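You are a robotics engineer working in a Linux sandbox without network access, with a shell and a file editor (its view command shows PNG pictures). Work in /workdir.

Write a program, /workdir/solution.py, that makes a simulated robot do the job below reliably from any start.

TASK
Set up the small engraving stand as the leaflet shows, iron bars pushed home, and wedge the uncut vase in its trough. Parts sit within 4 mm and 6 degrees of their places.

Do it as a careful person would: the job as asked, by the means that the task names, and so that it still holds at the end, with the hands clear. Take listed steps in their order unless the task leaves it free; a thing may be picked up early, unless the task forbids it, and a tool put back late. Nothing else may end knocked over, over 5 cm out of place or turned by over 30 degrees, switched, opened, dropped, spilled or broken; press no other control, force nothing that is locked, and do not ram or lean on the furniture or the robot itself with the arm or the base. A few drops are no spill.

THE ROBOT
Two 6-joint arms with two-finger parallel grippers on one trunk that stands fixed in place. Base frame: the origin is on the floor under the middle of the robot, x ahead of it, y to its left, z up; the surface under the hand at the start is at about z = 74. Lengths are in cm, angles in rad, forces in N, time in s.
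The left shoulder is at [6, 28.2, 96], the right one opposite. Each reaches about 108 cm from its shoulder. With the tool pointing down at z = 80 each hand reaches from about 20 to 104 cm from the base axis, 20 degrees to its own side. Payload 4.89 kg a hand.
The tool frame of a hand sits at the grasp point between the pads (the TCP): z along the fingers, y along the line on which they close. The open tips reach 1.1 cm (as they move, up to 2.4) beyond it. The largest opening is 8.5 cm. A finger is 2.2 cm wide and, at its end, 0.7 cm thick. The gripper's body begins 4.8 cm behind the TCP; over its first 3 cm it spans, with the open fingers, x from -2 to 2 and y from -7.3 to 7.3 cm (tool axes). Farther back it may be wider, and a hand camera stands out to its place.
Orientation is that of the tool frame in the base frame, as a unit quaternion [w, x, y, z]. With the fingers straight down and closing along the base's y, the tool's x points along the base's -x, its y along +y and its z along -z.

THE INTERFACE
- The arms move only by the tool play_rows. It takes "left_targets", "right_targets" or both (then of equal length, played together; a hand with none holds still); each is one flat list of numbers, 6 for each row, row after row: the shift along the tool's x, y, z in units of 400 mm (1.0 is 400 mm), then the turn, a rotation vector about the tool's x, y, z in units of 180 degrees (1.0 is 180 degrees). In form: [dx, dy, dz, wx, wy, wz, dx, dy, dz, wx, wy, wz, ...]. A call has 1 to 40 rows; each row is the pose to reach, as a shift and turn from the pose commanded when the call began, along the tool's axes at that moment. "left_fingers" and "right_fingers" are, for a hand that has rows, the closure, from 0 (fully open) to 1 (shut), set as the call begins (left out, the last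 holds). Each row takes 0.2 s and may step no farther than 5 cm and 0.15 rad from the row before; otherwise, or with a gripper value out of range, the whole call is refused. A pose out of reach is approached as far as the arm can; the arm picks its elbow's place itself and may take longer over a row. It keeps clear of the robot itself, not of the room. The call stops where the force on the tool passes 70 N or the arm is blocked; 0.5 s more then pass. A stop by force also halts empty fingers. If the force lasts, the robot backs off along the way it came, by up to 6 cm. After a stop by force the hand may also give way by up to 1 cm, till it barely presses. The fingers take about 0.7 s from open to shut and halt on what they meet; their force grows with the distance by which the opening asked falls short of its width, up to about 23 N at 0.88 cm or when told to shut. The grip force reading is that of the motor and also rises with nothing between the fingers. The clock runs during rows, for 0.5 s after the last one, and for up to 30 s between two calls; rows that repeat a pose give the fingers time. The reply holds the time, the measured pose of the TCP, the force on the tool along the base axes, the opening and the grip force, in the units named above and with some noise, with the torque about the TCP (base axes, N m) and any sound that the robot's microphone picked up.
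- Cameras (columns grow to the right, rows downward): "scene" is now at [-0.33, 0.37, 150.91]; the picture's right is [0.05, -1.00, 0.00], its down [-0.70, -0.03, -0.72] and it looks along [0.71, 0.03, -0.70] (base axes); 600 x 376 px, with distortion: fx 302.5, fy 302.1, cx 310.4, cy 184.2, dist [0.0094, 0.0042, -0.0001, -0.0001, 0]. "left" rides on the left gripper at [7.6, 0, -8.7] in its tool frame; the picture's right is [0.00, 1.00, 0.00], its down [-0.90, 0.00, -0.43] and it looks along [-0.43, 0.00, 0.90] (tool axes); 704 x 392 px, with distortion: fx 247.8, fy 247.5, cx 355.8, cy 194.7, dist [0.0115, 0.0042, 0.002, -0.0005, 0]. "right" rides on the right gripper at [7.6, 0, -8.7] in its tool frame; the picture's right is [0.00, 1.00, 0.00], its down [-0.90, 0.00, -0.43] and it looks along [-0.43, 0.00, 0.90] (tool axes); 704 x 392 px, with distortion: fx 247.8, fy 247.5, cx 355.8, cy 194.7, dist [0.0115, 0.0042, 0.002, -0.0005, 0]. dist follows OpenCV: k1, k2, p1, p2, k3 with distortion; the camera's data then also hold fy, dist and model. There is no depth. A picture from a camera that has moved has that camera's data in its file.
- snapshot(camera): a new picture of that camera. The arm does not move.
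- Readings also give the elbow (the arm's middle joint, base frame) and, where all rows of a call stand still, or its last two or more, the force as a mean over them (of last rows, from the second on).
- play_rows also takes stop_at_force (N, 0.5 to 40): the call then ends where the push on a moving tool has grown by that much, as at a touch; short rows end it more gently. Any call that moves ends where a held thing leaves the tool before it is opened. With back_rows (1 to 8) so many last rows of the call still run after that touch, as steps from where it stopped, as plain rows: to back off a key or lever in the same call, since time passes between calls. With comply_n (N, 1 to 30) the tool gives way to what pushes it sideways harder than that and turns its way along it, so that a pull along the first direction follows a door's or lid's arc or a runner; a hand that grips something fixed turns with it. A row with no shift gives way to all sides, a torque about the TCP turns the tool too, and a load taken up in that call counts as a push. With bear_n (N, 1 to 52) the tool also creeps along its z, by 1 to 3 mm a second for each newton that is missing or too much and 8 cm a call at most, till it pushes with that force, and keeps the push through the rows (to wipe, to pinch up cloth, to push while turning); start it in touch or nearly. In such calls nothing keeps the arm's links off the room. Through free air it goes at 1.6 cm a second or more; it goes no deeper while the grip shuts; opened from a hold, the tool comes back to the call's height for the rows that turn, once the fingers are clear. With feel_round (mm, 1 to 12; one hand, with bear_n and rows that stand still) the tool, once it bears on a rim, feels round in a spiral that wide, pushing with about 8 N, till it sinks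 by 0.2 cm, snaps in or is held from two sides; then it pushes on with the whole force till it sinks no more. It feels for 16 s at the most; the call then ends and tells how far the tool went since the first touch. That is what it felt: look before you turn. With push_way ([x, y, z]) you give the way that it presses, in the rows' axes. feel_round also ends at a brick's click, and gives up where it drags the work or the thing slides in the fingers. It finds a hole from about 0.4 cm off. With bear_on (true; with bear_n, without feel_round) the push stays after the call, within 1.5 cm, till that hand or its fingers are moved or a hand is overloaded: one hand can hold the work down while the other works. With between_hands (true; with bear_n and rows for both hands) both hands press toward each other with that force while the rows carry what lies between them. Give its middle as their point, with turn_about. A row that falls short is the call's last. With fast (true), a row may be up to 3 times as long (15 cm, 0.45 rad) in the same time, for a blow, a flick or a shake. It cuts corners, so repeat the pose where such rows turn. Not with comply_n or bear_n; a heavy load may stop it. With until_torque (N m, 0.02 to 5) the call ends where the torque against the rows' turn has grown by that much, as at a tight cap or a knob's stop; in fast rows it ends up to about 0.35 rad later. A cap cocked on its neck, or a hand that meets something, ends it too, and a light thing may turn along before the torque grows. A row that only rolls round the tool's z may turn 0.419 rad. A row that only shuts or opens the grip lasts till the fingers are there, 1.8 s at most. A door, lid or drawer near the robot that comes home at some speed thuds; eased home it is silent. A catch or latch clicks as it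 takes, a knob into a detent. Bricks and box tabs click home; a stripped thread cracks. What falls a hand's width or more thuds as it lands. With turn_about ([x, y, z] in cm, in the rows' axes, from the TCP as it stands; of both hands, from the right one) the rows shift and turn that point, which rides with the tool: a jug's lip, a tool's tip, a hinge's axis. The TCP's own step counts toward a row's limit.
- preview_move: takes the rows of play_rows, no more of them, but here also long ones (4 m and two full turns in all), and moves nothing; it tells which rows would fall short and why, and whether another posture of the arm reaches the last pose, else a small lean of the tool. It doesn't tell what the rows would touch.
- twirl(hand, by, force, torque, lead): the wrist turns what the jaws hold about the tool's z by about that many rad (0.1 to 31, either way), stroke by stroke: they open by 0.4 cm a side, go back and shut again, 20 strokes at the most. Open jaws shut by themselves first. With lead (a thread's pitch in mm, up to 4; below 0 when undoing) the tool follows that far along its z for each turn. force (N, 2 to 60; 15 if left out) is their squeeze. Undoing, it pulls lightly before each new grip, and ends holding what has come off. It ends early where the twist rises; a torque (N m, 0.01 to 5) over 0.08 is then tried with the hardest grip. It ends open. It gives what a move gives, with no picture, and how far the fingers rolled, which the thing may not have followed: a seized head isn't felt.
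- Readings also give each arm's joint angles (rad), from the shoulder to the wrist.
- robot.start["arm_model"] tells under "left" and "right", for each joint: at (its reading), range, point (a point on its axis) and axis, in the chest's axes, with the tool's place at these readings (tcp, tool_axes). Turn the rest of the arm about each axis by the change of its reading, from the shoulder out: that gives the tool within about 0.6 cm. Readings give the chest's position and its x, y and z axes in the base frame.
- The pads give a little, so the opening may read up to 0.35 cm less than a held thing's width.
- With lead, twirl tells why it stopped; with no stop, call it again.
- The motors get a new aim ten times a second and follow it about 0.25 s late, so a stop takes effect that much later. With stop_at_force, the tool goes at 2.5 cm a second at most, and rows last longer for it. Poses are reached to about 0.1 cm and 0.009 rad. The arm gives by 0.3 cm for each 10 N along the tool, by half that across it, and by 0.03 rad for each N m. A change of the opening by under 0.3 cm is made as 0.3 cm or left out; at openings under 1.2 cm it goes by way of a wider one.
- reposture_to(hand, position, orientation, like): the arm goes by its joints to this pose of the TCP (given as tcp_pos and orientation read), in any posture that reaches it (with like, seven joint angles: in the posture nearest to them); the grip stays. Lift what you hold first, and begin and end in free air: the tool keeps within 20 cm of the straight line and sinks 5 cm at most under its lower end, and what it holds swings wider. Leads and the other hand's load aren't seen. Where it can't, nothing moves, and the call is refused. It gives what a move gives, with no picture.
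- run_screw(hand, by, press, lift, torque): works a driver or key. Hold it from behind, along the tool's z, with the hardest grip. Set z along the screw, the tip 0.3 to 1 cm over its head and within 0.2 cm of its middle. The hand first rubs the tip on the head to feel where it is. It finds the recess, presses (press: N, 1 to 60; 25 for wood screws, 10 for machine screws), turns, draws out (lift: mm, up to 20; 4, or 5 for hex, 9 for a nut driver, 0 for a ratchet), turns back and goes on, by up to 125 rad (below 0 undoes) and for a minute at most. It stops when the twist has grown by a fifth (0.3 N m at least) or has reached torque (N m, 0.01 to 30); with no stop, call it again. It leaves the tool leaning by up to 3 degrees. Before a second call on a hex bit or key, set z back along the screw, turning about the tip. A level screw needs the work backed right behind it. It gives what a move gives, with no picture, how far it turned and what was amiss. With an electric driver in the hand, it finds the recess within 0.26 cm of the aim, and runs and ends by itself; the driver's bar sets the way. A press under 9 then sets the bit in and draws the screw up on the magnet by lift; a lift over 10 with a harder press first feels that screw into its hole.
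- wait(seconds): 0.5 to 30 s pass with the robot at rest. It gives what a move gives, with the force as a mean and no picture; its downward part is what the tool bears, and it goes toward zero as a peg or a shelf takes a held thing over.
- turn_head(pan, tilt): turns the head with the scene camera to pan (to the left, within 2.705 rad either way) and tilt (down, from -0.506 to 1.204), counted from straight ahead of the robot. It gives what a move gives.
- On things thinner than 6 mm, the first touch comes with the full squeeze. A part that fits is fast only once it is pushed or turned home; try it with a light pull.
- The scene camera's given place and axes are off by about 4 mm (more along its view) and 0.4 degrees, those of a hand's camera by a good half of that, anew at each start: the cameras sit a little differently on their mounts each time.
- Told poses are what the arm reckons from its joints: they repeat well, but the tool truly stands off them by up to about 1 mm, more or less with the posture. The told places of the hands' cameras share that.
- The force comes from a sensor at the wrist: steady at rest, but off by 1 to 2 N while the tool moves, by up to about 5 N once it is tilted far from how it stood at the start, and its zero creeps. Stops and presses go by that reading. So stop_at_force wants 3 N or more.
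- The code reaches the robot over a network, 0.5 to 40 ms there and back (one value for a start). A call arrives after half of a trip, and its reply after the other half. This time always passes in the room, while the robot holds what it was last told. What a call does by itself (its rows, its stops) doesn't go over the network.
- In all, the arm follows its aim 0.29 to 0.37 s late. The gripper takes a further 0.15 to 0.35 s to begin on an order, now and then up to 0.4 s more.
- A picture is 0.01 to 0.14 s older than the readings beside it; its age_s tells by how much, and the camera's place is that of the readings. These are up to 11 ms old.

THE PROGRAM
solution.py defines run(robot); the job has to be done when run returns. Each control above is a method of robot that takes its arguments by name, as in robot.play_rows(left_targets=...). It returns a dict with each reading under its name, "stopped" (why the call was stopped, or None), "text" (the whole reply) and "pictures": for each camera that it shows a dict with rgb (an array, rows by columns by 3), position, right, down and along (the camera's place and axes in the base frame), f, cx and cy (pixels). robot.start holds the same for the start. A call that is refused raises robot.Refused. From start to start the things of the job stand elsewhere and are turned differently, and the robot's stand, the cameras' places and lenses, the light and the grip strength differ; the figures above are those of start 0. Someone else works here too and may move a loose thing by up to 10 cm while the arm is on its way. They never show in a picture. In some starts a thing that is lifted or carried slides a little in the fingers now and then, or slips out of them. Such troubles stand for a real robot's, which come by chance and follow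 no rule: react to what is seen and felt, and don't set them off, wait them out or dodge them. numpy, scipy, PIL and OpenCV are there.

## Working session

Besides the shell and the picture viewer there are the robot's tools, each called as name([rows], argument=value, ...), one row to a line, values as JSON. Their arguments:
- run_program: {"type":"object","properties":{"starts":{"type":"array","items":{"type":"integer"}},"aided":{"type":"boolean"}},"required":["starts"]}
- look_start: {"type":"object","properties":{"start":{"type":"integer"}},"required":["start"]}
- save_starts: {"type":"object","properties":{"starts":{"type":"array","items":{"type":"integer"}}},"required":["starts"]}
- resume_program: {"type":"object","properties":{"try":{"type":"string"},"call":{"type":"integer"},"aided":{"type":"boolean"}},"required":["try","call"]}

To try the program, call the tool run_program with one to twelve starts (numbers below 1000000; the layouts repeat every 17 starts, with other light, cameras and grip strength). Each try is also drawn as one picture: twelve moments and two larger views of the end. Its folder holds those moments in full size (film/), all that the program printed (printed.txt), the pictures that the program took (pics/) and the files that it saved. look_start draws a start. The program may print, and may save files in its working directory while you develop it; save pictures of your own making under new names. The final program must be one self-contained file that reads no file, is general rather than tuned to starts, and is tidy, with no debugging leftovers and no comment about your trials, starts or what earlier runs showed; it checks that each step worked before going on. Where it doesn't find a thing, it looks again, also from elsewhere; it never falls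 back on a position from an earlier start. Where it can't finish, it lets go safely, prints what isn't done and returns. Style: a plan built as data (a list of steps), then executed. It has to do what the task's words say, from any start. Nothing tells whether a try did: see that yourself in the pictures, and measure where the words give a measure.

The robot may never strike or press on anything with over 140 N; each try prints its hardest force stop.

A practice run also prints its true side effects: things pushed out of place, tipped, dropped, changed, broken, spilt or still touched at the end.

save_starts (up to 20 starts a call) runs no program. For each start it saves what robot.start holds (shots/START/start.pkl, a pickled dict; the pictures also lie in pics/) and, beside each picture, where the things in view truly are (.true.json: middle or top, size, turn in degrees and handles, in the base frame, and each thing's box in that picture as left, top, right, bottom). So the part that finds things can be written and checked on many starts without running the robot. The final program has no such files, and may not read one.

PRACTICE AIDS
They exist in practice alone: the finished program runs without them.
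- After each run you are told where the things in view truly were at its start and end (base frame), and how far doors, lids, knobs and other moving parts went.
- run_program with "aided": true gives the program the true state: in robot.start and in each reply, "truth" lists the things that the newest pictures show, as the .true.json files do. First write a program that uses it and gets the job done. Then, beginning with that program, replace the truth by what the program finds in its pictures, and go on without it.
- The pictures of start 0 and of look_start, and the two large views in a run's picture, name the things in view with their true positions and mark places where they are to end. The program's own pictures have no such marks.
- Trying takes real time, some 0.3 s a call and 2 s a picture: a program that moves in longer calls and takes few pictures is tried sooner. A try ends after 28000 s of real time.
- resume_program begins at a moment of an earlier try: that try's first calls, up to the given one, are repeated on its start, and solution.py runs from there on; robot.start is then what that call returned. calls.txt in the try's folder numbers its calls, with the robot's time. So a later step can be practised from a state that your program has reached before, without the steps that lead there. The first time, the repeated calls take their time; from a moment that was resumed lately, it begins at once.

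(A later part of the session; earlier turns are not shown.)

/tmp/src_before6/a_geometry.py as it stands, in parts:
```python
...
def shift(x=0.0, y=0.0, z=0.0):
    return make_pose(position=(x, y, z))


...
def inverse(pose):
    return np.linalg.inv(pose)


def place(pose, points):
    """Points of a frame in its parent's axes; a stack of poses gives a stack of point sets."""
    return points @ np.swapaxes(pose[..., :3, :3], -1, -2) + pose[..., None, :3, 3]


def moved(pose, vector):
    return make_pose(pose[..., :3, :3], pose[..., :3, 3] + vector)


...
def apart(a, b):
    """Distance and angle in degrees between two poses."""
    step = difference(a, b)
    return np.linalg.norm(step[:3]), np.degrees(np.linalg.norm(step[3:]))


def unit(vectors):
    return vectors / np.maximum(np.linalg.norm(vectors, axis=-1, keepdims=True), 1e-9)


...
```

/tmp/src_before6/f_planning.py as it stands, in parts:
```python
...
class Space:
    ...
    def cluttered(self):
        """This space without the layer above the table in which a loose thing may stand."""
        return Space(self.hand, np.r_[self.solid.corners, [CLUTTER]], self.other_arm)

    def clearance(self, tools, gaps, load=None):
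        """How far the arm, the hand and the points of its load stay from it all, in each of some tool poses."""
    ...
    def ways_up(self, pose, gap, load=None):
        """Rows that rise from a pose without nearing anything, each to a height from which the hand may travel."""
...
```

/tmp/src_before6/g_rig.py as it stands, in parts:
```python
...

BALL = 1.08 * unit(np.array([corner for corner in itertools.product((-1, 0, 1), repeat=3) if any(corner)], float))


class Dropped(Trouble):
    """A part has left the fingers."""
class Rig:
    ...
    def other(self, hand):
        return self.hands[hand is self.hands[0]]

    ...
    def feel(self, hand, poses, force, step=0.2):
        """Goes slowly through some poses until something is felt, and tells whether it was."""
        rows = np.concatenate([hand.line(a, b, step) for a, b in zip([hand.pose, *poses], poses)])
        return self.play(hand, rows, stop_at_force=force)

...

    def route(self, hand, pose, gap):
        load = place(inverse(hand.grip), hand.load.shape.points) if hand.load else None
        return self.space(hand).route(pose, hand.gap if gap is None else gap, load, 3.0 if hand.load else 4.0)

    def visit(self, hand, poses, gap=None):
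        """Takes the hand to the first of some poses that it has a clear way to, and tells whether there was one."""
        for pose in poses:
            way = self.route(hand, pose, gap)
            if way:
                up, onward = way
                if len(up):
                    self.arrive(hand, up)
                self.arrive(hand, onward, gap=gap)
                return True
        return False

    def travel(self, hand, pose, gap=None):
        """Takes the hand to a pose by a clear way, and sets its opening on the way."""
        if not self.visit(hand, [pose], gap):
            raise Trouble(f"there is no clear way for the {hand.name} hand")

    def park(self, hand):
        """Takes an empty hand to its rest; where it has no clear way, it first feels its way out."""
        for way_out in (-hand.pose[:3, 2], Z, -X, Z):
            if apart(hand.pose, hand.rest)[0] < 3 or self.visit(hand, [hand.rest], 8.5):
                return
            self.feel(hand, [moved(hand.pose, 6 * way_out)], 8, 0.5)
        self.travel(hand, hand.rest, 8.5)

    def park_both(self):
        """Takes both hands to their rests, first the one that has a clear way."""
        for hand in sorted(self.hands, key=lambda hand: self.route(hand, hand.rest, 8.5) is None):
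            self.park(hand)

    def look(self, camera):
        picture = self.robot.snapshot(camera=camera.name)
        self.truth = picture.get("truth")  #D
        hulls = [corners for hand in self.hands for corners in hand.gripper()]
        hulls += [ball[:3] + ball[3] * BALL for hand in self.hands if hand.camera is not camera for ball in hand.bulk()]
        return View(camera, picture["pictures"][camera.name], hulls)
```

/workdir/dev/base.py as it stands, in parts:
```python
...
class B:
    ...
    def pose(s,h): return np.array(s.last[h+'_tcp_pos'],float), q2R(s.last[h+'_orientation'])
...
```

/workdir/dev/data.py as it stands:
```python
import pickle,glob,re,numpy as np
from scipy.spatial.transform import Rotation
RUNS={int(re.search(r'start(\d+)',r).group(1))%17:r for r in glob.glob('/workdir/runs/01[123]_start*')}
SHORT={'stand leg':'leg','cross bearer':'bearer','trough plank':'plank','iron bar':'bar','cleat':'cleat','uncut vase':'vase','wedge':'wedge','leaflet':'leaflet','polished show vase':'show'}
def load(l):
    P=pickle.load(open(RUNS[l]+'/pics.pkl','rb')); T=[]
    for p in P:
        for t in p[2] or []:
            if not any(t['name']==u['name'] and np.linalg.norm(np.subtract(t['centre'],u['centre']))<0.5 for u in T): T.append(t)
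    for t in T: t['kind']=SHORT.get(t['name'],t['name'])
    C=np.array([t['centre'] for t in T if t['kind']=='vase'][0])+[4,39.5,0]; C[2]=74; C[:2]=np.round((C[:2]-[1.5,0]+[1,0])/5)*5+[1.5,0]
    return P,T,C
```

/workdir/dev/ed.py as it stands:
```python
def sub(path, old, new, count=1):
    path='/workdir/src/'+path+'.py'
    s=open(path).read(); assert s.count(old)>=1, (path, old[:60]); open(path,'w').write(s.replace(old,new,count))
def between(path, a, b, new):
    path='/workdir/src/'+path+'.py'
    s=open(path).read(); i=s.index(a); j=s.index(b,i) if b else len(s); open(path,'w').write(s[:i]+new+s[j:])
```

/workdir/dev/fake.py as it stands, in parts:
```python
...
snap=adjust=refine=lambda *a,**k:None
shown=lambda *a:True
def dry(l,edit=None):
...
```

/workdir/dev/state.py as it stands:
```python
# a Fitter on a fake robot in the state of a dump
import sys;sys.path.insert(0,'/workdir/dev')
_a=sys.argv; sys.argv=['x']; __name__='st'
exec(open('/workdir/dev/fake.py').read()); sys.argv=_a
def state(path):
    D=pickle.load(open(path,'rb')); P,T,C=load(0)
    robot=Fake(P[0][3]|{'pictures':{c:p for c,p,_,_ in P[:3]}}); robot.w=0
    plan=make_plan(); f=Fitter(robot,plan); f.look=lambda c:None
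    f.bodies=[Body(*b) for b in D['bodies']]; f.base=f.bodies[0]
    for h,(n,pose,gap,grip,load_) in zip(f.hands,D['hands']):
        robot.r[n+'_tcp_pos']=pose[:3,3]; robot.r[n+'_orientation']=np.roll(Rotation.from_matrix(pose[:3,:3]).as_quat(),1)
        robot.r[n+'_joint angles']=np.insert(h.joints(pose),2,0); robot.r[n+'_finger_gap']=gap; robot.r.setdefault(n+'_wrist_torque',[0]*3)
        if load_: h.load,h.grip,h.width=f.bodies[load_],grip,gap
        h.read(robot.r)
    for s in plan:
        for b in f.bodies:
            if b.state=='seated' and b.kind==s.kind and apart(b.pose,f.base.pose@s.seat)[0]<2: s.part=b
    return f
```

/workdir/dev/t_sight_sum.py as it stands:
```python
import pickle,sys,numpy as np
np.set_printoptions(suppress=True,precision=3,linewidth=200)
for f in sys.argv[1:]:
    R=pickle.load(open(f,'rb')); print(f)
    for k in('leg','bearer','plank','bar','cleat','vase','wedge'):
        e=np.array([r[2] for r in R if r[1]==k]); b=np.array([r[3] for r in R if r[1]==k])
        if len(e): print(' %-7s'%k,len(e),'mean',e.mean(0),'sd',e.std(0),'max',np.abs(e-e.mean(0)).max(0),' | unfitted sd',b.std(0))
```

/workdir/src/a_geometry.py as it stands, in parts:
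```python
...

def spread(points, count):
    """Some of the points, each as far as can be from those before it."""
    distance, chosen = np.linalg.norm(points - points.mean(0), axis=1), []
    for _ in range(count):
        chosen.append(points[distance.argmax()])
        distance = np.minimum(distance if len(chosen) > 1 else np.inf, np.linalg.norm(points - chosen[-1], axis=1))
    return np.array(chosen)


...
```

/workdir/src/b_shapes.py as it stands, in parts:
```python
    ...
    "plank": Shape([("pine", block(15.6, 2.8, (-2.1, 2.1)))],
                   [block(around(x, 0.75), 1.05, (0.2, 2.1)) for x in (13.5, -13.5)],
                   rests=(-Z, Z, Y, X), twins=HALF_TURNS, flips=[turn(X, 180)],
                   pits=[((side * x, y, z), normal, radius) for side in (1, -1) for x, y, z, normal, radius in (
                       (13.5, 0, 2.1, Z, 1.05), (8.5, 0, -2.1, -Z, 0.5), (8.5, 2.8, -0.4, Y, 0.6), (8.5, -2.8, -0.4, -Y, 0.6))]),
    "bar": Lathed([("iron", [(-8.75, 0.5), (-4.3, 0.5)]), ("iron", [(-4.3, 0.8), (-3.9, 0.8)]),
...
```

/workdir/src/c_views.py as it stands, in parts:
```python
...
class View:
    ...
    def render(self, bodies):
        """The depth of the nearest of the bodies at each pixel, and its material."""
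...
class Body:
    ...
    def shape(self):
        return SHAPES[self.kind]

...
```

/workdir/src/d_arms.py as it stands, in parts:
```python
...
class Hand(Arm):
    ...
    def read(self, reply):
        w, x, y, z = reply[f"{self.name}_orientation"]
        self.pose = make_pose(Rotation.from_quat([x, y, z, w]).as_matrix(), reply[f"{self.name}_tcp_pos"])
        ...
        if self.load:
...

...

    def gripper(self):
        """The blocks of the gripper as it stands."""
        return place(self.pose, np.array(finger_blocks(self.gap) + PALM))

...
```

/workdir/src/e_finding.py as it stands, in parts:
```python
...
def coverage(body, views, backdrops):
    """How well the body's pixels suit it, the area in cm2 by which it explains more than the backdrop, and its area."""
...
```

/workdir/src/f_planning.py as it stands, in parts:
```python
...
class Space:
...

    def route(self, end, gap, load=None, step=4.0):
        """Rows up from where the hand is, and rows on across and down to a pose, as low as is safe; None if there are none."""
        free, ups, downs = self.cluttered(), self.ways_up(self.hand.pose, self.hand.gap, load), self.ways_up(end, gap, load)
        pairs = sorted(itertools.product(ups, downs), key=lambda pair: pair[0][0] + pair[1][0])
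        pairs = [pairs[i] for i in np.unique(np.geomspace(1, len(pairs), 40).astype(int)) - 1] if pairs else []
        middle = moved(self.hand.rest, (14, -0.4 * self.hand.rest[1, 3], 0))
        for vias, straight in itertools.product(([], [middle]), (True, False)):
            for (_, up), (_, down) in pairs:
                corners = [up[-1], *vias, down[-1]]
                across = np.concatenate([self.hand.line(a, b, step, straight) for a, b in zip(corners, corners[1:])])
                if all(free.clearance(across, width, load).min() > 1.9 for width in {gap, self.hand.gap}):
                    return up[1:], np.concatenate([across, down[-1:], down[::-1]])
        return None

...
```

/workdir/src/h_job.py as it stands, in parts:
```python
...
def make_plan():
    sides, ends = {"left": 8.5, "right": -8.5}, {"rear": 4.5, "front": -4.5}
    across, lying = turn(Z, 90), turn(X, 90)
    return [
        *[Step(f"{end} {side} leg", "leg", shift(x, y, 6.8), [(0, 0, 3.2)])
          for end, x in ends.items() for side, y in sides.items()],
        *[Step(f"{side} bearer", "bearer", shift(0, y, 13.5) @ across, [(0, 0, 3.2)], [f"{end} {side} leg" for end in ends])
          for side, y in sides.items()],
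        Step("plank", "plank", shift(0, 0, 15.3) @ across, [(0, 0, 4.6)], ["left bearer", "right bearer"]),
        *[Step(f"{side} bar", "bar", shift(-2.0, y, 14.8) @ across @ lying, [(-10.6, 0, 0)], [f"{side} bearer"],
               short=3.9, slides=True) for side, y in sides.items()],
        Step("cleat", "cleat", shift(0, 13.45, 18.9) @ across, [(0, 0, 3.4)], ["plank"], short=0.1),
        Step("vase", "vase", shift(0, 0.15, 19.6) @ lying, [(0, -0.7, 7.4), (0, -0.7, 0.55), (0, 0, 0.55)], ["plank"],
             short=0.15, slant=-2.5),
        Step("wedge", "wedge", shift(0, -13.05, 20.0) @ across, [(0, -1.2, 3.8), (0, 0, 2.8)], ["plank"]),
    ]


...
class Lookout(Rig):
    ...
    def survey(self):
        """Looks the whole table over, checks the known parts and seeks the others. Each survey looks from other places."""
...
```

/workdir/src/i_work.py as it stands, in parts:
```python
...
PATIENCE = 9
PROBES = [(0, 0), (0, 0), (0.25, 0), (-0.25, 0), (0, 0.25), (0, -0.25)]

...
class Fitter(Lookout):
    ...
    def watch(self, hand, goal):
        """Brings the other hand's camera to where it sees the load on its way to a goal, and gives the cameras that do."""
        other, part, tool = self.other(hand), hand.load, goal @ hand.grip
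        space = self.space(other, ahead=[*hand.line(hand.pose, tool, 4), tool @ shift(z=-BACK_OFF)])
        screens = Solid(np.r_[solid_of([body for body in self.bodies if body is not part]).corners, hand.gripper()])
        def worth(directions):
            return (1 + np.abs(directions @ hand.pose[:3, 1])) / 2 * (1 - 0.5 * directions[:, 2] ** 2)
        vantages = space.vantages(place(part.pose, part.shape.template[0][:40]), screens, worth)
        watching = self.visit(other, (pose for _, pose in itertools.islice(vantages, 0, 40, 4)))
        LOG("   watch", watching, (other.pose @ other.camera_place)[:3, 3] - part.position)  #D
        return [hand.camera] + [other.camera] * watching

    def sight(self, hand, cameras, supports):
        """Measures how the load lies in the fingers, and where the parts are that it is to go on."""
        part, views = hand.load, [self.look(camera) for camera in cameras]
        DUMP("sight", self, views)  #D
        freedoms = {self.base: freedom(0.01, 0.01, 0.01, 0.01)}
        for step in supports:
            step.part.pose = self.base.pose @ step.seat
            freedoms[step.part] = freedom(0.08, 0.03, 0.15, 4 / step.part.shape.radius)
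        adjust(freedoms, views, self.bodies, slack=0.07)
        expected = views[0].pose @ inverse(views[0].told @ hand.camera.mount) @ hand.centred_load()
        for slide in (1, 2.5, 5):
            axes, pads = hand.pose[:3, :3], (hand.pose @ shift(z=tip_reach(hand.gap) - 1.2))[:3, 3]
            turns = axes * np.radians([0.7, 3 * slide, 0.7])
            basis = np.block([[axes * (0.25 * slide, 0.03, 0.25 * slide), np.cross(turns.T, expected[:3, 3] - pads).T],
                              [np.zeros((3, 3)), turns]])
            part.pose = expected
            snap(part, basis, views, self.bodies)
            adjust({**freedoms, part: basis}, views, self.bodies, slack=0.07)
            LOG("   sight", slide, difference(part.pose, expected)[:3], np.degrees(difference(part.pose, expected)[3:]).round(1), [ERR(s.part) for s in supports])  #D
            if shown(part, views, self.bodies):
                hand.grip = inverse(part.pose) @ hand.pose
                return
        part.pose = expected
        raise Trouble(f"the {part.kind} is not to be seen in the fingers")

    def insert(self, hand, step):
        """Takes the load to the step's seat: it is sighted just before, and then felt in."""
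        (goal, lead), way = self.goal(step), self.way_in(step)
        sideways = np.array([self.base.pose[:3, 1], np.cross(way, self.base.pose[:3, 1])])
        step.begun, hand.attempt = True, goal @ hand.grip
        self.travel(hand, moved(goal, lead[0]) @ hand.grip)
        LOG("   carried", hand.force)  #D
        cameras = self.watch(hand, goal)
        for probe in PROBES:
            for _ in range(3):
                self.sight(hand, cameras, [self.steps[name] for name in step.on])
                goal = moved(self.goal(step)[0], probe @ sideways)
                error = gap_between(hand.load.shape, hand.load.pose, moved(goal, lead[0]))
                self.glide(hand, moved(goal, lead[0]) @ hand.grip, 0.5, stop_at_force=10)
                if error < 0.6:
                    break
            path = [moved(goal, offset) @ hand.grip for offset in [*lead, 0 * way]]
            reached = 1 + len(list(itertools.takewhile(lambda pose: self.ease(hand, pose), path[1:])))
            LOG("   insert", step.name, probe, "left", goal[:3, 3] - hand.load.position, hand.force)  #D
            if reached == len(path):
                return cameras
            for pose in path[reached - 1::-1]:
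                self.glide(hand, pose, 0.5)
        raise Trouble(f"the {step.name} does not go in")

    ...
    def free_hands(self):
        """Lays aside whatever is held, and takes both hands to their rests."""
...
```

```bash
cd /workdir && cat > /tmp/t.py <<'E'
import pickle,glob,numpy as np
for r in sorted(glob.glob('runs/017_*')+glob.glob('runs/015_*')):
    out=[]
    fs=sorted(glob.glob(r+'/d*seated.pkl'))[-4:]+sorted(glob.glob(r+'/d*survey.pkl'))[-1:]
    for f in fs:
        T=pickle.load(open(f,'rb'))['truth']; g=lambda n:[t for t in T if t['name']==n and t['centre'][2]>88]
        if not g('trough plank'): continue
        p=np.array(g('trough plank')[0]['centre'])
        out.append(f[-10:-4]+' '+' '.join('%s%s/%s'%(n[-4:],np.round(np.array(t['centre'])-p,1).tolist(),t['tilt']) for n in('cleat','wedge') for t in g(n)))
    print(r[5:],' | '.join(out[-3:]))
E
python /tmp/t.py | cut -c1-220; grep -h "insert wedge" runs/017_start{48,51}/log.txt runs/015_start{36,37}/log.txt | cut -c1-90
```

```text
015_start34 seated leat[0.0, 13.5, 3.6]/0 | seated leat[0.0, 13.5, 3.6]/0 edge[0.1, -13.2, 4.7]/0 | survey leat[0.0, 13.5, 3.6]/0 edge[0.1, -13.2, 4.7]/0
015_start36 seated leat[0.0, 13.7, 3.6]/0 | seated leat[0.1, 13.6, 3.6]/0 edge[0.1, -13.2, 4.7]/0 | survey leat[0.1, 13.6, 3.6]/0 edge[0.1, -13.2, 4.7]/0
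015_start37 seated leat[0.0, 13.6, 3.6]/0 | seated leat[0.1, 13.6, 3.6]/0 edge[-0.1, -13.2, 4.7]/0 | survey leat[0.1, 13.6, 3.6]/0 edge[-0.1, -13.2, 4.7]/0
015_start38 seated leat[0.0, 13.7, 3.6]/0 | seated leat[0.0, 13.6, 3.6]/0 edge[0.0, -13.2, 4.7]/0 | survey leat[0.0, 13.6, 3.6]/0 edge[0.0, -13.2, 4.7]/0
015_start39 seated leat[-0.1, 13.6, 3.6]/0 | seated leat[-0.1, 13.7, 3.6]/0 edge[0.0, -13.1, 4.7]/0 | survey leat[-0.1, 13.7, 3.6]/0 edge[0.0, -13.1, 4.7]/0
015_start41 seated leat[0.1, 13.6, 3.6]/0 | seated leat[0.1, 13.6, 3.6]/0 edge[-0.1, -13.2, 4.7]/0 | survey leat[0.1, 13.5, 3.6]/0
015_start42 seated  | seated  | survey 
015_start43 seated leat[-0.1, 13.7, 3.6]/0 | seated leat[0.0, 13.7, 3.6]/0 edge[0.0, -13.1, 4.7]/0 | survey leat[0.0, 13.7, 3.6]/0 edge[0.0, -13.1, 4.7]/0
015_start44 seated leat[-0.1, 13.6, 3.6]/0 | seated leat[-0.1, 13.6, 3.6]/0 edge[0.0, -13.2, 4.7]/0 | survey leat[-0.1, 13.6, 3.6]/0 edge[0.0, -13.2, 4.7]/0
015_start45 seated  | seated  | survey 
015_start46 seated leat[0.1, 13.6, 3.6]/0 | seated leat[0.1, 13.6, 3.6]/0 edge[-0.2, -13.1, 4.7]/0 | survey leat[0.1, 13.6, 3.6]/0 edge[-0.1, -13.1, 4.7]/0
015_start47 seated  | seated leat[0.2, 13.6, 3.6]/0 | seated leat[0.0, 13.2, 4.6]/5
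017_start48 seated leat[-0.1, 13.5, 3.6]/0 | seated leat[-0.1, 13.5, 3.6]/0 edge[0.0, -13.2, 4.7]/0 | survey leat[-0.1, 13.5, 3.6]/0 edge[0.0, -13.2, 4.7]/0
017_start49 seated leat[0.0, 13.7, 3.6]/0 | seated leat[0.0, 13.6, 3.6]/0 edge[0.0, -13.2, 4.7]/0 | survey leat[0.0, 13.6, 3.6]/0 edge[0.1, -13.2, 4.7]/0
017_start50 seated  | seated  | survey 
017_start51 seated leat[0.0, 13.7, 3.6]/0 | seated leat[0.0, 13.6, 3.6]/0 edge[0.0, -13.2, 4.7]/0 | survey leat[0.0, 13.6, 3.6]/0 edge[0.0, -13.2, 4.7]/0
017_start52 seated leat[0.1, 13.6, 3.6]/0 | seated leat[0.1, 13.6, 3.6]/0 edge[-0.1, -13.1, 4.7]/0 | survey leat[0.0, 13.6, 3.6]/0 edge[-0.1, -13.1, 4.7]/0
017_start53 seated leat[0.1, 13.5, 3.6]/0 | seated leat[0.1, 13.5, 3.6]/0 | survey 
017_start54 seated leat[0.1, 13.6, 3.6]/0 | seated leat[0.1, 13.6, 3.6]/0 edge[-0.1, -13.2, 4.7]/0 | survey leat[0.1, 13.6, 3.6]/0 edge[-0.1, -13.2, 4.7]/0
017_start55 seated leat[0.0, 13.4, 5.4]/180 | seated leat[0.0, 13.4, 5.4]/180 edge[0.0, -13.1, 4.7]/0 | survey leat[0.0, 13.4, 5.4]/180 edge[0.0, -13.1, 4.7]/0
017_start56 seated leat[-0.1, 13.6, 3.6]/0 | seated leat[-0.1, 13.6, 3.6]/0 edge[0.0, -13.1, 4.7]/0 | survey leat[-0.1, 13.6, 3.6]/0 edge[0.0, -13.1, 4.7]/0
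017_start57 seated leat[0.0, 13.6, 3.6]/0 | seated leat[0.0, 13.6, 3.6]/0 edge[0.1, -13.2, 4.7]/0 | survey leat[0.0, 13.6, 3.6]/0 edge[0.1, -13.2, 4.7]/0
017_start58 seated leat[0.0, 13.6, 3.6]/0 | seated leat[0.0, 13.6, 3.6]/0 edge[0.0, -13.2, 4.7]/0 | survey leat[-0.1, 13.6, 3.6]/0 edge[0.0, -13.2, 4.7]/0
017_start59 seated leat[0.1, 13.5, 3.6]/0 | seated leat[0.2, 13.5, 3.6]/0 edge[-0.1, -13.2, 4.7]/0 | survey leat[0.2, 13.5, 3.6]/0 edge[-0.1, -13.2, 4.7]/0
[161 1192|222]    insert wedge (0, 0) left [-0.07  0.11 -1.69] [-0.2   1.4   1.8  -0.11  0
[163 1203|222]    insert wedge (0, 0) left [-0.05 -0.06 -1.86] [-0.3   1.9   2.4   0.01  0
[165 1213|223]    insert wedge (0.25, 0) left [-0.01 -0.02 -1.85] [-0.3   2.2   1.7  -0.02
[167 1225|223]    insert wedge (-0.25, 0) left [-0.02 -0.01 -0.16] [-0.6   1.9   1.8  -0.1
[129 1230|422]    insert wedge (0, 0) left [-0.03  0.04 -1.48] [-0.2  -2.9  -1.   -0.02  0
[131 1242|423]    insert wedge (0, 0) left [-0.04  0.09  0.05] [ 0.1  -3.4  -1.1  -0.08  0
[136 1012|113]    insert wedge (0, 0) left 1.61 [ 0.5  -1.9   0.1  -0.22  0.06 -0.01]
[138 1020|113]    insert wedge (0, 0) left 1.74 [-0.2  -2.    0.7  -0.22  0.07  0.02]
[140 1029|113]    insert wedge (0.25, 0) left 1.81 [ 0.5  -0.9   0.1  -0.14  0.01  0.01]
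[142 1039|114]    insert wedge (-0.25, 0) left 0.04 [ 1.    1.4  -0.1   0.03  0.02 -0.03]
[227 1565|190]    insert wedge (0, 0) left 1.41 [ 0.1  -2.5   4.9   0.59 -0.08  0.05]
[229 1574|190]    insert wedge (0, 0) left 1.48 [-1.1  -2.6   5.    0.69 -0.13  0.14]
[231 1582|191]    insert wedge (0.25, 0) left 1.67 [-0.9  -2.3   6.4   0.81 -0.05  0.09]
[233 1591|191]    insert wedge (-0.25, 0) left 1.36 [ 0.1  -1.9   4.5   0.76  0.    0.01]
[235 1600|191]    insert wedge (0, 0.25) left -0.18 [-1.5  -4.   10.8   0.37 -0.07  0.09]
```

```bash
cd /workdir && python - <<'E'
import sys;sys.path.insert(0,'dev')
from ed import *
sub('b_shapes','for x in (13.5, -13.5)]','for x in (13.6, -13.6)]')
sub('b_shapes','(13.5, 0, 2.1, Z, 1.05)','(13.6, 0, 2.1, Z, 1.05)')
sub('h_job','shift(0, 13.45, 18.9)','shift(0, 13.6, 18.9)')
sub('h_job','shift(0, -13.05, 20.0)','shift(0, -13.2, 20.0)')
E
for v in a b; do rm -rf /tmp/src_$v; cp -r src /tmp/src_$v; done
sed -i 's/expected = views\[0\].pose @ inverse(views\[0\].told @ hand.camera.mount) @ hand.centred_load()/expected = hand.centred_load()/' /tmp/src_a/i_work.py /tmp/src_b/i_work.py
sed -i 's/(0.25 \* slide, 0.03, 0.25 \* slide)/(0.25 * slide, 0.07, 0.25 * slide)/' /tmp/src_a/i_work.py
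sed -i 's/(0.25 \* slide, 0.03, 0.25 \* slide)/(0.25 * slide, 0.035, 0.25 * slide)/' /tmp/src_b/i_work.py
export OMP_NUM_THREADS=1; R=$(cd runs; ls -d 017_* 015_*); (timeout 570 python dev/t_sight.py /tmp/src_a /tmp/s_a.pkl $R & timeout 570 python dev/t_sight.py /tmp/src_b /tmp/s_b.pkl $R; wait); python dev/t_sight_sum.py /tmp/s_a.pkl /tmp/s_b.pkl | cut -d'|' -f1
```

```text
/tmp/s_a.pkl
 leg     97 mean [0.013 0.001 0.055] sd [0.054 0.039 0.056] max [0.143 0.088 0.207]  
 bearer  47 mean [0.017 0.023 0.072] sd [0.038 0.053 0.04 ] max [0.081 0.107 0.095]  
 plank   27 mean [0.023 0.03  0.089] sd [0.029 0.037 0.03 ] max [0.05  0.068 0.062]  
 bar     57 mean [-0.08   0.006  0.033] sd [0.07  0.056 0.064] max [0.215 0.142 0.197]  
 cleat   19 mean [0.034 0.019 0.022] sd [0.069 0.051 0.041] max [0.169 0.118 0.098]  
 vase    32 mean [ 0.035 -0.029  0.058] sd [0.062 0.063 0.053] max [0.14  0.138 0.121]  
 wedge   21 mean [ 0.049 -0.016 -0.019] sd [0.081 0.05  0.107] max [0.249 0.117 0.237]  
/tmp/s_b.pkl
 leg     97 mean [ 0.009 -0.     0.058] sd [0.056 0.041 0.053] max [0.166 0.098 0.159]  
 bearer  47 mean [0.018 0.017 0.073] sd [0.037 0.051 0.041] max [0.081 0.123 0.103]  
 plank   27 mean [0.021 0.03  0.089] sd [0.03  0.037 0.03 ] max [0.055 0.07  0.06 ]  
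 bar     57 mean [-0.076 -0.008  0.041] sd [0.072 0.059 0.063] max [0.221 0.183 0.194]  
 cleat   19 mean [0.034 0.016 0.025] sd [0.068 0.05  0.042] max [0.17  0.119 0.101]  
 vase    32 mean [ 0.038 -0.029  0.058] sd [0.057 0.062 0.053] max [0.141 0.142 0.118]  
 wedge   21 mean [ 0.034 -0.019 -0.009] sd [0.064 0.043 0.092] max [0.117 0.099 0.227]  
```

```bash
cd /workdir && cp /tmp/src_b/i_work.py src/i_work.py && for r in 53 57 59 50 55; do echo "== $r"; grep -v "      v " runs/017_start$r/log.txt | grep -B4 -E "met something|did not get|did not close" | sed 's/  */ /g; s/\[ /[/g' | cut -c1-150; done; grep -h TROUBLE runs/017_*/log.txt | sed 's/^[^T]*TROUBLE //' | sort | uniq -c | sort -rn
```

```text
== 53
[16 68|44] survey 15 base [66.55 5.03 73.97] [('plank', 'err[0.01 -0.01 0.04]'), ('vase', 'err[-0.05 -0.02 0.02]'), ('wedge', 'err[-0.06 0.01 0. ]'), 
[16 68|69] rear left leg by table wedge right cost 7.6 from [49.4 -3.2 75.4] tilt 0 -> 0 w 2.8 open 4.8 at [-0.5 0. 3. ]
[17 103|69] hover wedge moved 0.07
[17 103|69] shown wedge 0.95 0.77 err[-0.07 0.07 0.02]
[17 110|69] TROUBLE Moved('the fingers met something on their way to the wedge') 
== 57
[83 630|89] survey 15 base [71.48 -4.97 73.95] [('vase', 'err[-0.05 -0.05 -0.03]'), ('wedge', 'err[-0.07 -0.1 0. ]'), ('cleat', 'err[-0. -0.03 0. ]'),
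[83 630|91] right bar left cost 5.4 from [83.4 16.4 74.5] tilt 1 -> 0 w 1.0 open 3.0 at [0. -0.5 -2.3]
[84 640|91] hover bar moved 0.09
[84 640|91] shown bar 0.91 0.50 err[0.02 0.06 -0.17]
[84 647|91] TROUBLE Moved('the fingers met something on their way to the bar') 
== 59
[119 945|102] hover wedge moved 0.05
[119 945|102] shown wedge 0.61 0.63 err[0.02 -0.01 -0.02]
[119 954|102] gripped gap 2.81 of 2.80 [0.01 0.01 -0. ] [-2. 0.3 0. 0.02 -0.19 -0.16] False
[119 962|103] carried [0.8 -1.4 -1.3 -0.02 0.09 -0.2 ]
[119 969|104] TROUBLE Trouble('the left hand did not get where it was sent') 
== 50
[16 67|66] rear left leg by table wedge right cost 8.3 from [82.4 6.1 75.4] tilt 0 -> 0 w 2.8 open 4.8 at [-0.5 0. 3. ]
[17 102|66] hover wedge moved 0.03
[17 102|66] shown wedge 0.96 0.79 err[-0.06 0.01 0.01]
[17 110|66] gripped gap 0.00 of 2.80 [-0.02 -0.04 -0.02] [0.3 -0.2 0.3 0.02 0.05 0. ] False
[17 115|66] TROUBLE Moved('the fingers did not close on the wedge') 
--
[104 785|197] right bearer by table plank right cost 10.1 from [60.8 -16.4 76.6] tilt 32 -> 60 w 5.6 open 7.6 at [-0.2 0. 0.4]
[105 819|198] hover plank moved 0.24
[105 819|198] shown plank 0.95 0.51 err[-0.05 -0.2 -0.74]
[105 827|198] gripped gap 6.59 of 5.60 [-0.1 0.3 0.03] [-3.3 7. 2.6 0.34 0.08 0.28] False
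[105 832|198] TROUBLE Moved('the fingers did not close on the plank') 
== 55
[190 1304|184] wedge right cost 5.2 from [44.1 -20. 75.4] tilt 40 -> 50 w 2.8 open 4.8 at [-0.4 0. 3.4]
[191 1310|184] hover wedge moved 0.11
[191 1310|185] shown wedge 0.88 0.80 err[-0.11 0.06 -0.01]
[191 1318|185] gripped gap 0.00 of 2.80 [-0. 0.03 0.02] [1.9 -0.8 -0.4 0.08 0.16 -0.05] False
[191 1322|185] TROUBLE Moved('the fingers did not close on the wedge') 
      8 Trouble('there is no clear way for the right hand') 
      7 Trouble('the left bar does not go in') 
      3 Dropped('the bearer slipped out of the fingers') 
      3 Dropped('the bar slipped out of the fingers') 
      2 Moved('the wedge did not stay in its place') 
      2 Moved('the leg is not where it was') 
      2 Moved('the fingers did not close on the wedge') 
      2 Dropped('the leg slipped out of the fingers') 
      1 Trouble('the wedge does not go in') 
      1 Trouble('the left hand did not get where it was sent') 
      1 Moved('the wedge is not where it was') 
      1 Moved('the vase is not where it was') 
      1 Moved('the fingers met something on their way to the wedge') 
      1 Moved('the fingers met something on their way to the bar') 
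      1 Moved('the fingers did not close on the plank') 
      1 Moved('the bearer is not where it was') 
      1 Dropped('the wedge slipped out of the fingers') 
      1 Dropped('the vase slipped out of the fingers') 
      1 Dropped('the plank slipped out of the fingers') 
      1 Dropped('the cleat slipped out of the fingers') 
```

```bash
cd /workdir && python - <<'E'
import pickle,glob,numpy as np
for r,n,k in((53,17,'wedge'),(50,17,'wedge'),(55,191,'wedge'),(57,84,'bar')):
    for f in [glob.glob(f'runs/017_start{r}/d{m:03d}_*.pkl')[0] for m in(n,n+15)]:
        D=pickle.load(open(f,'rb')); print(f,[(b[1][:3,3].round(1).tolist(),b[1][:3,2].round(2).tolist()) for b in D['bodies'] if b[0]==k and b[2]=='loose'])
E
grep -v "      v " runs/017_start59/log.txt | grep -A3 -B8 "did not get" | cut -c1-160; awk '$2>950 && $2<990' runs/017_start59/calls.txt
```

```text
runs/017_start53/d017_hover.pkl [([49.4, -3.1, 75.4], [0.73, -0.68, -0.0])]
runs/017_start53/d032_survey.pkl [([51.1, -9.7, 75.4], [0.75, -0.66, 0.0])]
runs/017_start50/d017_hover.pkl [([82.3, 6.1, 75.4], [-0.57, 0.82, -0.0])]
runs/017_start50/d032_survey.pkl [([83.1, -1.8, 75.4], [-0.59, 0.81, -0.0])]
runs/017_start55/d191_hover.pkl [([44.1, -19.9, 75.4], [-0.46, 0.89, -0.0])]
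runs/017_start55/d206_survey.pkl [([53.0, -21.7, 75.4], [-0.37, 0.93, -0.0])]
runs/017_start57/d084_hover.pkl [([83.5, 16.5, 74.5], [0.04, -1.0, -0.01])]
runs/017_start57/d099_survey.pkl [([84.3, 24.9, 74.5], [0.17, -0.98, -0.02])]
[116 925|101]    opened [ 0.    0.1  -0.2  -0.01  0.01 -0.03]
[118 930|102]    in place vase [ 0.11 -0.2  -0.04] [-0.7  0.2 -0.5]
[118 930|102]    shown vase 0.68 0.28 err[ 0.03 -0.22 -0.06]
[118 940|102] wedge right cost 5.3 from [ 83.7 -22.3  75.4] tilt 40 -> 50 w 2.8 open 4.8 at [-0.4  0.   3.4]
[119 945|102]    hover wedge moved 0.05
[119 945|102]    shown wedge 0.61 0.63 err[ 0.02 -0.01 -0.02]
[119 954|102]    gripped gap 2.81 of 2.80 [ 0.01  0.01 -0.  ] [-2.    0.3   0.    0.02 -0.19 -0.16] False
[119 962|103]    carried [ 0.8  -1.4  -1.3  -0.02  0.09 -0.2 ]
[119 969|104] TROUBLE Trouble('the left hand did not get where it was sent') 
[119 990|104]    opened [-1.5   0.   -1.4   0.13 -0.24 -0.13]
[134 1065|107]    shown wedge 0.86 0.52 err[0.04 0.12 0.  ]
[134 1065|107]    in place vase [0.03 0.07 0.09] [-0.2 -0.1 -0. ]
389 950.6 s play_rows
390 951.7 s play_rows
391 953.8 s play_rows
392 956.5 s play_rows
393 962.0 s play_rows
394 968.6 s play_rows
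395 974.7 s play_rows
396 976.5 s play_rows
397 984.0 s play_rows
398 987.7 s play_rows
399 989.8 s play_rows
```

```bash
cd /workdir && python - <<'E'
import sys;sys.path.insert(0,'dev')
from ed import *
sub('d_arms','''    def gripper(self):''','''    def load_points(self):
        """Points on the load in the tool's frame, if there is one."""
        return place(inverse(self.grip), self.load.shape.points) if self.load else None

    def gripper(self):''')
sub('f_planning','''    def route(self, end, gap''','''    def way_out(self):
        """A pose near the hand's with more room, and nearer its rest, that it gets to without nearing anything."""
        lengths = np.arange(9)
        ways = moved(self.hand.pose, BALL[:, None] * lengths[:, None]).reshape(-1, 4, 4)
        near, far = [space.clearance(ways, self.hand.gap, self.hand.load_points()).reshape(len(BALL), -1)
                     for space in (self, self.cluttered())]
        safe = np.minimum.accumulate(near, 1) > min(0.6, near[0, 0] - 0.15)
        merit = np.where(safe, near + far - 0.02 * lengths, -np.inf).ravel()
        return ways[np.argmax(merit - 0.05 * np.linalg.norm(ways[:, :3, 3] - self.hand.rest[:3, 3], axis=1))]

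    def route(self, end, gap''')
sub('g_rig','''BALL = 1.08 * unit(np.array([corner for corner in itertools.product((-1, 0, 1), repeat=3) if any(corner)], float))


''','''
''')
sub('a_geometry','''def spread(points, count):''','''BALL = 1.08 * unit(np.array([corner for corner in itertools.product((-1, 0, 1), repeat=3) if any(corner)], float))


def spread(points, count):''')
between('g_rig','    def route(self, hand, pose, gap):','        for pose in poses:\n            way','''    def route(self, hand, pose, gap):
        return self.space(hand).route(pose, hand.gap if gap is None else gap, hand.load_points(), 3.0 if hand.load else 4.0)

    def edge_out(self, hand):
        LOG("   edge out", hand.name, hand.pose[:3, 3], self.space(hand).way_out()[:3, 3])  #D
        self.feel(hand, [self.space(hand).way_out()], 8, 0.5)

    def visit(self, hand, poses, gap=None):
        """Takes the hand to the first of some poses that it has a clear way to, and tells whether there was one."""
        for _ in range(3):
            if not self.space(hand).ways_up(hand.pose, hand.gap, hand.load_points()):
                self.edge_out(hand)
''')
between('g_rig','    def park(self, hand):','    def park_both','''    def park(self, hand):
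        """Takes an empty hand to its rest, edging toward it as long as it has no clear way."""
        for _ in range(4):
            if apart(hand.pose, hand.rest)[0] < 3 or self.visit(hand, [hand.rest], 8.5):
                return
            self.edge_out(hand)
        self.travel(hand, hand.rest, 8.5)

''')
between('i_work','        watching = self.visit(other','    def sight(','''        for _, pose in itertools.islice(vantages, 0, 40, 4):
            with contextlib.suppress(Trouble):
                if self.visit(other, [pose]):
                    LOG("   watch", True, (other.pose @ other.camera_place)[:3, 3] - part.position)  #D
                    return [hand.camera, other.camera]
        LOG("   watch", False)  #D
        self.park(other)
        return [hand.camera]

''')
sub('i_work','PROBES = [(0, 0), (0, 0), (0.25, 0), (-0.25, 0), (0, 0.25), (0, -0.25)]','PROBES = [(0, 0), (0, 0), (0.2, 0), (-0.2, 0), (0, 0.2), (0, -0.2)]')
sub('i_work','''            if reached == len(path):
                return cameras
''','''            if reached == len(path) and self.still_holds(hand, cameras):
                return cameras
''')
sub('i_work','''    def insert(self, hand, step):''','''    def still_holds(self, hand, cameras):
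        """Looks whether the load still lies in the fingers as it did."""
        views, others = [self.look(camera) for camera in cameras], [body for body in self.bodies if body is not hand.load]
        support, _, area = coverage(hand.load, views, [view.render(others) for view in views])
        LOG("   holds %.2f %.1f" % (support, area))  #D
        return support > 0.45 or area < 2

    def insert(self, hand, step):''')
E
sed -i 's/^shown=lambda \*a:True/shown=lambda *a:True; Fitter.still_holds=lambda *a:True/' dev/fake.py
sed -n 1,12p src/g_rig.py
cat > /tmp/t.py <<'E'
exec(open('/workdir/dev/state.py').read())
def LOG(*a): print(*a)
f=state('runs/017_start53/d150_sight.pkl'); L,R=f.hands
R.planned_grip=R.grip
f.free_hands()
print(R.pose[:3,3])
E
OMP_NUM_THREADS=1 python /tmp/t.py
```

```text
# ---------------------------------------------------------------- driving the robot


class Dropped(Trouble):
    """A part has left the fingers."""


class Rig:
    """The robot with its two hands and three cameras, and the things known to be around it."""

   opened [0. 0. 0. 0. 0. 0.]
   edge out right [ 58.55 -29.33  80.79] [ 58.55 -29.33  89.43]
   edge out right [ 58.55 -29.33  89.43] [ 53.56 -24.34  94.41]
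[ 34. -38. 114.]
```

```bash
cd /workdir && export OMP_NUM_THREADS=1 && cat dev/t_find.py | head -40; (timeout 550 python dev/t_find.py 0 1 2 3 4 5 6 7 8 > /tmp/tf1.txt 2>&1 & timeout 550 python dev/t_find.py 9 10 11 12 13 14 15 16 > /tmp/tf2.txt 2>&1; wait); cut -c1-200 /tmp/tf1.txt /tmp/tf2.txt | tail -40
```

```text
exec(open('/workdir/dev/lib.py').read())
import pickle
VERB='-v' in sys.argv
def VLOG(*a):
    if VERB or a[0]=='flip': print('    ',*a,end='\n' if VERB else '')
for l in [int(a) for a in sys.argv[1:] if a[0]!='-'] or range(17):
    V,T,C=views(l); t0=time.time(); S=V[3]; V=V[4:]
    base,=search('base',1,[S],[],(40,-40,TABLE),(100,30,TABLE+4),0.6,resting_turns(SHAPES['base'],(-30,30))) or [None]
    print(l,'base',base and base.position-C, 't %.1f'%(time.time()-t0))
    base.state='fixed'; snap(base,freedom(.7,0,0,2),V,[]); 
    adjust({base:freedom(1,0.02,0.02,2)},V,[base],(4,3,2,1.2),True)
    for v in V: v.refresh()
    B=[base]+[Body(k,base.pose,'fixed') for k in FIXTURES]
    c=base.position;Q=[]
    B+=search('leaflet',1,V,B,c+(5,-45,-1),c+(50,45,29),1.0,resting_turns(SHAPES['leaflet'],(-30,30)))
    for k,n in(('plank',1),('vase',1),('wedge',1),('bearer',2),('leg',4),('cleat',1),('bar',2)):
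        bd=[v.render(B) for v in V]; F=search(k,n,V,B,c+(-23,-60,-.4),c+(34,60,13)); B+=F
        Q.append(k+' '+' '.join('%.2f/%.2f'%(coverage(b,V,bd)[0],agreement(b,V,B)[0]) for b in F))
    t1=time.time()-t0
    adjust({b:freedom(.5,0.02,0.05,5) if b is base or settle(b,B) else freedom(.5,.5,5,5) for b in B if b.kind in('base','leg','bearer','cleat','plank','wedge')},V,B,(1.2,.8),True)
    print('  ',*Q, 'plank up %.0f'%[b for b in B if b.kind=='plank'][0].pose[2,2]);out=[];worst=0
    for t in T:
        if t['kind'] in('show','leaflet'): continue
        cand=[b for b in B if b.kind==t['kind']]
        if not cand: out.append('MISS '+t['kind']); continue
        cen=lambda b:b.position+([0,0,13.3] if b.kind=='leaflet' else 0)
        b=min(cand,key=lambda b:np.linalg.norm(cen(b)-t['centre'])); d=cen(b)-t['centre']
        if np.abs(d).max()>0.16: out.append('%s %s'%(t['kind'],d))
    w=[b for b in B if b.kind=='wedge']
    print('   t %.0f base'%t1,base.position-C,'wedge down',w and -w[0].pose[2,:3],out)
    pickle.dump([(b.kind,b.pose) for b in B],open(f'/tmp/found{l}.pkl','wb'))
    if VERB: cv2.imwrite('/workdir/pics/a.png',tile([draw(V[i],[(b.kind,b.pose) for b in B],2)[::-1,::-1][100:600,250:1150] for i in (2,3,5,8,10,12)]))
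   t 30 base [-0.11  0.06 -0.03] wedge down [-1. -0.  0.] ['leg [-0.18  0.15 -0.  ]']
4 base [ 0.64 -0.42  0.  ] t 0.3
   plank 0.93/0.58 vase 0.71/0.36 wedge 0.90/0.57 bearer 0.83/0.51 0.84/0.53 leg 0.76/0.52 0.75/0.50 0.68/0.47 0.78/0.50 cleat 0.85/0.59 bar 0.81/0.54 0.75/0.33 plank up 1
   t 28 base [-0.05  0.05 -0.02] wedge down [-1. -0. -0.] ['leg [ 0.01  0.17 -0.01]']
5 base [-0.17 -0.23  0.  ] t 0.2
   plank 0.93/0.63 vase 0.71/0.36 wedge 0.87/0.49 bearer 0.83/0.51 0.85/0.53 leg 0.74/0.52 0.78/0.48 0.79/0.47 0.82/0.49 cleat 0.82/0.46 bar 0.79/0.43 0.78/0.47 plank up 1
   t 29 base [ 0.05  0.07 -0.03] wedge down [-1.  0. -0.] ['leg [0.05 0.17 0.01]']
6 base [ 1.18 -0.18  0.  ] t 0.2
   plank 0.89/0.59 vase 0.74/0.41 wedge 0.87/0.54 bearer 0.81/0.52 0.80/0.52 leg 0.85/0.45 0.77/0.51 0.76/0.47 0.69/0.42 cleat 0.79/0.57 bar 0.70/0.38 0.66/0.38 plank up 1
   t 32 base [ 0.08 -0.02 -0.03] wedge down [-1.  0.  0.] ['leg [0.04 0.2  0.  ]']
7 base [ 0.   -0.22  0.  ] t 0.2
   plank 0.91/0.60 vase 0.71/0.39 wedge 0.83/0.51 bearer 0.83/0.54 0.83/0.56 leg 0.79/0.45 0.79/0.51 0.78/0.45 0.82/0.49 cleat 0.80/0.65 bar 0.77/0.46 0.73/0.39 plank up 1
   t 32 base [ 0.06  0.04 -0.03] wedge down [-1. -0.  0.] []
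8 base [0.73 0.35 0.  ] t 0.3
   plank 0.92/0.62 vase 0.70/0.38 wedge 0.85/0.52 bearer 0.83/0.51 0.86/0.54 leg 0.79/0.49 0.77/0.43 0.78/0.50 0.75/0.46 cleat 0.85/0.53 bar 0.81/0.43 plank up 1
   t 29 base [ 0.01 -0.02 -0.03] wedge down [-1.  0.  0.] ['bar [  2.2  -10.22  -1.39]']
9 base [1.11 0.72 0.  ] t 0.4
   plank 0.85/0.56 vase 0.70/0.40 wedge 0.83/0.52 bearer 0.82/0.48 0.80/0.50 leg 0.87/0.51 0.79/0.49 0.78/0.48 0.81/0.44 cleat 0.80/0.55 bar 0.75/0.42 0.72/0.49 plank up 1
   t 33 base [-0.05 -0.01 -0.03] wedge down [-1.  0.  0.] ['bar [-0.07  0.12 -0.18]']
10 base [-0.36  0.05  0.  ] t 0.2
   plank 0.93/0.65 vase 0.70/0.39 wedge 0.81/0.51 bearer 0.84/0.56 0.84/0.55 leg 0.83/0.55 0.79/0.55 0.80/0.56 0.80/0.53 cleat 0.83/0.64 bar 0.84/0.55 0.77/0.50 plank up 1
   t 31 base [ 0.04  0.04 -0.03] wedge down [-1. -0.  0.] []
11 base [-0.48 -0.63  0.  ] t 0.2
   plank 0.89/0.43 vase 0.70/0.29 wedge 0.86/0.51 bearer 0.78/0.48 0.82/0.54 leg 0.84/0.43 0.74/0.44 0.75/0.50 0.79/0.48 cleat 0.79/0.52 bar 0.79/0.38 0.66/0.31 plank up 1
   t 35 base [-0.   -0.02 -0.02] wedge down [-1.  0.  0.] ['bar [-0.03  0.19 -0.2 ]']
12 base [ 0.5  -0.21  0.  ] t 0.2
   plank 0.92/0.61 vase 0.70/0.38 wedge 0.81/0.42 bearer 0.84/0.45 0.81/0.47 leg 0.79/0.43 0.79/0.43 0.76/0.47 0.82/0.49 cleat 0.82/0.55 bar 0.80/0.47 0.77/0.47 plank up 1
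   t 30 base [-0.07  0.03 -0.03] wedge down [-1.  0.  0.] []
13 base [0.13 0.66 0.  ] t 0.3
   plank 0.92/0.63 vase 0.68/0.38 wedge 0.86/0.52 bearer 0.83/0.55 0.85/0.59 leg 0.81/0.46 0.80/0.46 0.77/0.51 0.79/0.53 cleat 0.82/0.61 bar 0.85/0.48 0.83/0.48 plank up 1
   t 31 base [ 0.    0.01 -0.02] wedge down [-0. -1. -0.] []
14 base [ 0.08 -0.16  0.  ] t 0.2
   plank 0.89/0.62 vase 0.74/0.40 wedge 0.82/0.50 bearer 0.82/0.56 0.84/0.57 leg 0.79/0.50 0.81/0.52 0.77/0.52 0.78/0.55 cleat 0.82/0.64 bar 0.76/0.52 0.72/0.50 plank up 1
   t 32 base [ 0.06  0.11 -0.02] wedge down [-1. -0.  0.] []
15 base [ 2.24 -0.23  0.  ] t 0.2
   plank 0.91/0.59 vase 0.71/0.37 wedge 0.88/0.53 bearer 0.84/0.53 0.84/0.48 leg 0.76/0.49 0.80/0.49 0.79/0.49 0.78/0.48 cleat 0.77/0.59 bar 0.75/0.40 0.75/0.39 plank up 1
   t 31 base [ 2.34  0.03 -0.02] wedge down [-1. -0. -0.] ['leg [-0.03  0.2   0.  ]', 'bar [-0.22  0.1   0.18]', 'bar [-0.21  0.06  0.16]']
16 base [-0.01 -0.18  0.  ] t 0.2
   plank 0.91/0.60 vase 0.65/0.34 wedge 0.86/0.53 bearer 0.86/0.53 0.84/0.52 leg 0.80/0.49 0.80/0.47 0.79/0.52 0.78/0.53 cleat 0.74/0.54 bar 0.78/0.41 0.79/0.40 plank up 1
   t 34 base [ 0.    0.08 -0.04] wedge down [-1. -0. -0.] ['leg [-0.02  0.24  0.  ]', 'bar [-0.03  0.17 -0.09]']
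```

```bash
cd /workdir && export OMP_NUM_THREADS=1 && head -11 /tmp/tf1.txt | cut -c1-190; python dev/t_find.py -v 8 | grep -E "^ +bar" | cut -c1-250; grep -E "v bar|survey" runs/017_start59/log.txt | head -4 | cut -c1-250; python - <<'E'
import sys;sys.path.insert(0,'dev')
from data import load
P,T,C=load(8); print(C,[ (t['centre'],t['yaw'],t['tilt']) for t in T if t['kind']=='bar'])
E
```

```text
0 base [-0.2  -0.06  0.  ] t 0.3
   plank 0.93/0.66 vase 0.67/0.38 wedge 0.86/0.55 bearer 0.85/0.57 0.84/0.55 leg 0.78/0.50 0.81/0.48 0.78/0.46 0.78/0.51 cleat 0.81/0.61 bar 0.79/0.44 0.65/0.33 plank up 1
   t 34 base [-0.01  0.03 -0.02] wedge down [-1. -0. -0.] ['bar [-0.16  0.08 -0.01]', 'bar [-0.17  0.01  0.1 ]']
1 base [0.45 0.78 0.  ] t 0.2
   plank 0.93/0.60 vase 0.71/0.36 wedge 0.88/0.50 bearer 0.83/0.54 0.86/0.49 leg 0.79/0.50 0.79/0.54 0.78/0.56 0.80/0.52 cleat 0.81/0.53 bar 0.78/0.37 0.74/0.39 plank up 1
   t 31 base [ 0.   -0.07 -0.03] wedge down [-1.  0. -0.] ['plank [ 0.02 -0.18  0.03]']
2 base [1.05 0.75 0.  ] t 0.3
   plank 0.88/0.59 vase 0.69/0.39 wedge 0.87/0.57 bearer 0.86/0.55 0.83/0.59 leg 0.79/0.56 0.79/0.57 0.81/0.53 0.83/0.54 cleat 0.79/0.64 bar 0.88/0.52 0.79/0.52 plank up 1
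   t 30 base [-0.01  0.02 -0.02] wedge down [-1. -0.  0.] []
3 base [ 0.67 -1.16  0.  ] t 0.2
   plank 0.90/0.61 vase 0.69/0.37 wedge 0.88/0.49 bearer 0.85/0.57 0.86/0.56 leg 0.77/0.50 0.81/0.49 0.79/0.50 0.85/0.47 cleat 0.86/0.53 bar 0.81/0.47 0.78/0.38 plank up 1
     bar [[0.34, 0.81, 0.44, 0.73], [0.32, 0.8, 0.38, 0.71], [0.26, 0.76, 0.34, 0.67], [0.22, 0.74, 0.28, 0.65], [0.24, 0.75, 0.32, 0.65], [0.22, 0.74, 0.28, 0.64]] [65.1  11.38 74.61]
     bar [[-0.0, 0.65, 0.25, 0.32], [-0.0, 0.65, 0.25, 0.32], [-0.0, 0.69, 0.21, 0.31]] [49.06 28.2  73.96]
     bar [[-0.0, 0.64, 0.24, 0.32], [0.0, 0.63, 0.23, 0.32]] [49.06 26.4  73.96]
     bar [[0.0, 0.62, 0.24, 0.32]] [49.06 20.83 74.02]
     bar [[-0.0, 0.6, 0.24, 0.32], [0.0, 0.6, 0.25, 0.31], [-0.0, 0.59, 0.24, 0.09]] [49.06  6.6  74.11]
[16 66|34]       v bar [[0.14, 0.69, 0.36, 0.62], [0.13, 0.68, 0.32, 0.6], [0.08, 0.65, 0.29, 0.56], [0.07, 0.64, 0.27, 0.56], [0.05, 0.63, 0.24, 0.55], [0.03, 0.62, 0.23, 0.54]] [65.13 11.38 74.63]
[16 66|36]       v bar [[0.19, 0.75, 0.34, 0.54], [0.2, 0.76, 0.39, 0.55], [0.12, 0.71, 0.29, 0.49], [0.08, 0.67, 0.28, 0.47], [0.08, 0.68, 0.29, 0.48], [0.19, 0.76, 0.4, 0.31]] [62.83 21.59 76.06]
[16 66|38]       v bar [[-0.07, 0.5, 0.22, 0.32], [-0.04, 0.55, 0.17, 0.32], [-0.09, 0.49, 0.13, 0.32], [-0.03, 0.54, 0.1, 0.33], [-0.05, 0.54, 0.16, 0.31], [-0.43, 0.31, 0.06, 0.29]] [99.39  4.61 74.95]
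[16 66|38]       v bar [[0.0, 0.53, 0.19, 0.3], [0.0, 0.54, 0.2, 0.3], [0.0, 0.52, 0.18, 0.3]] [49.07 28.03 74.07]
[ 71.5 -10.   74. ] [([62.9, 21.6, 76.0], -90.0, 0), ([65.1, 11.3, 74.7], -88.0, 1)]
```

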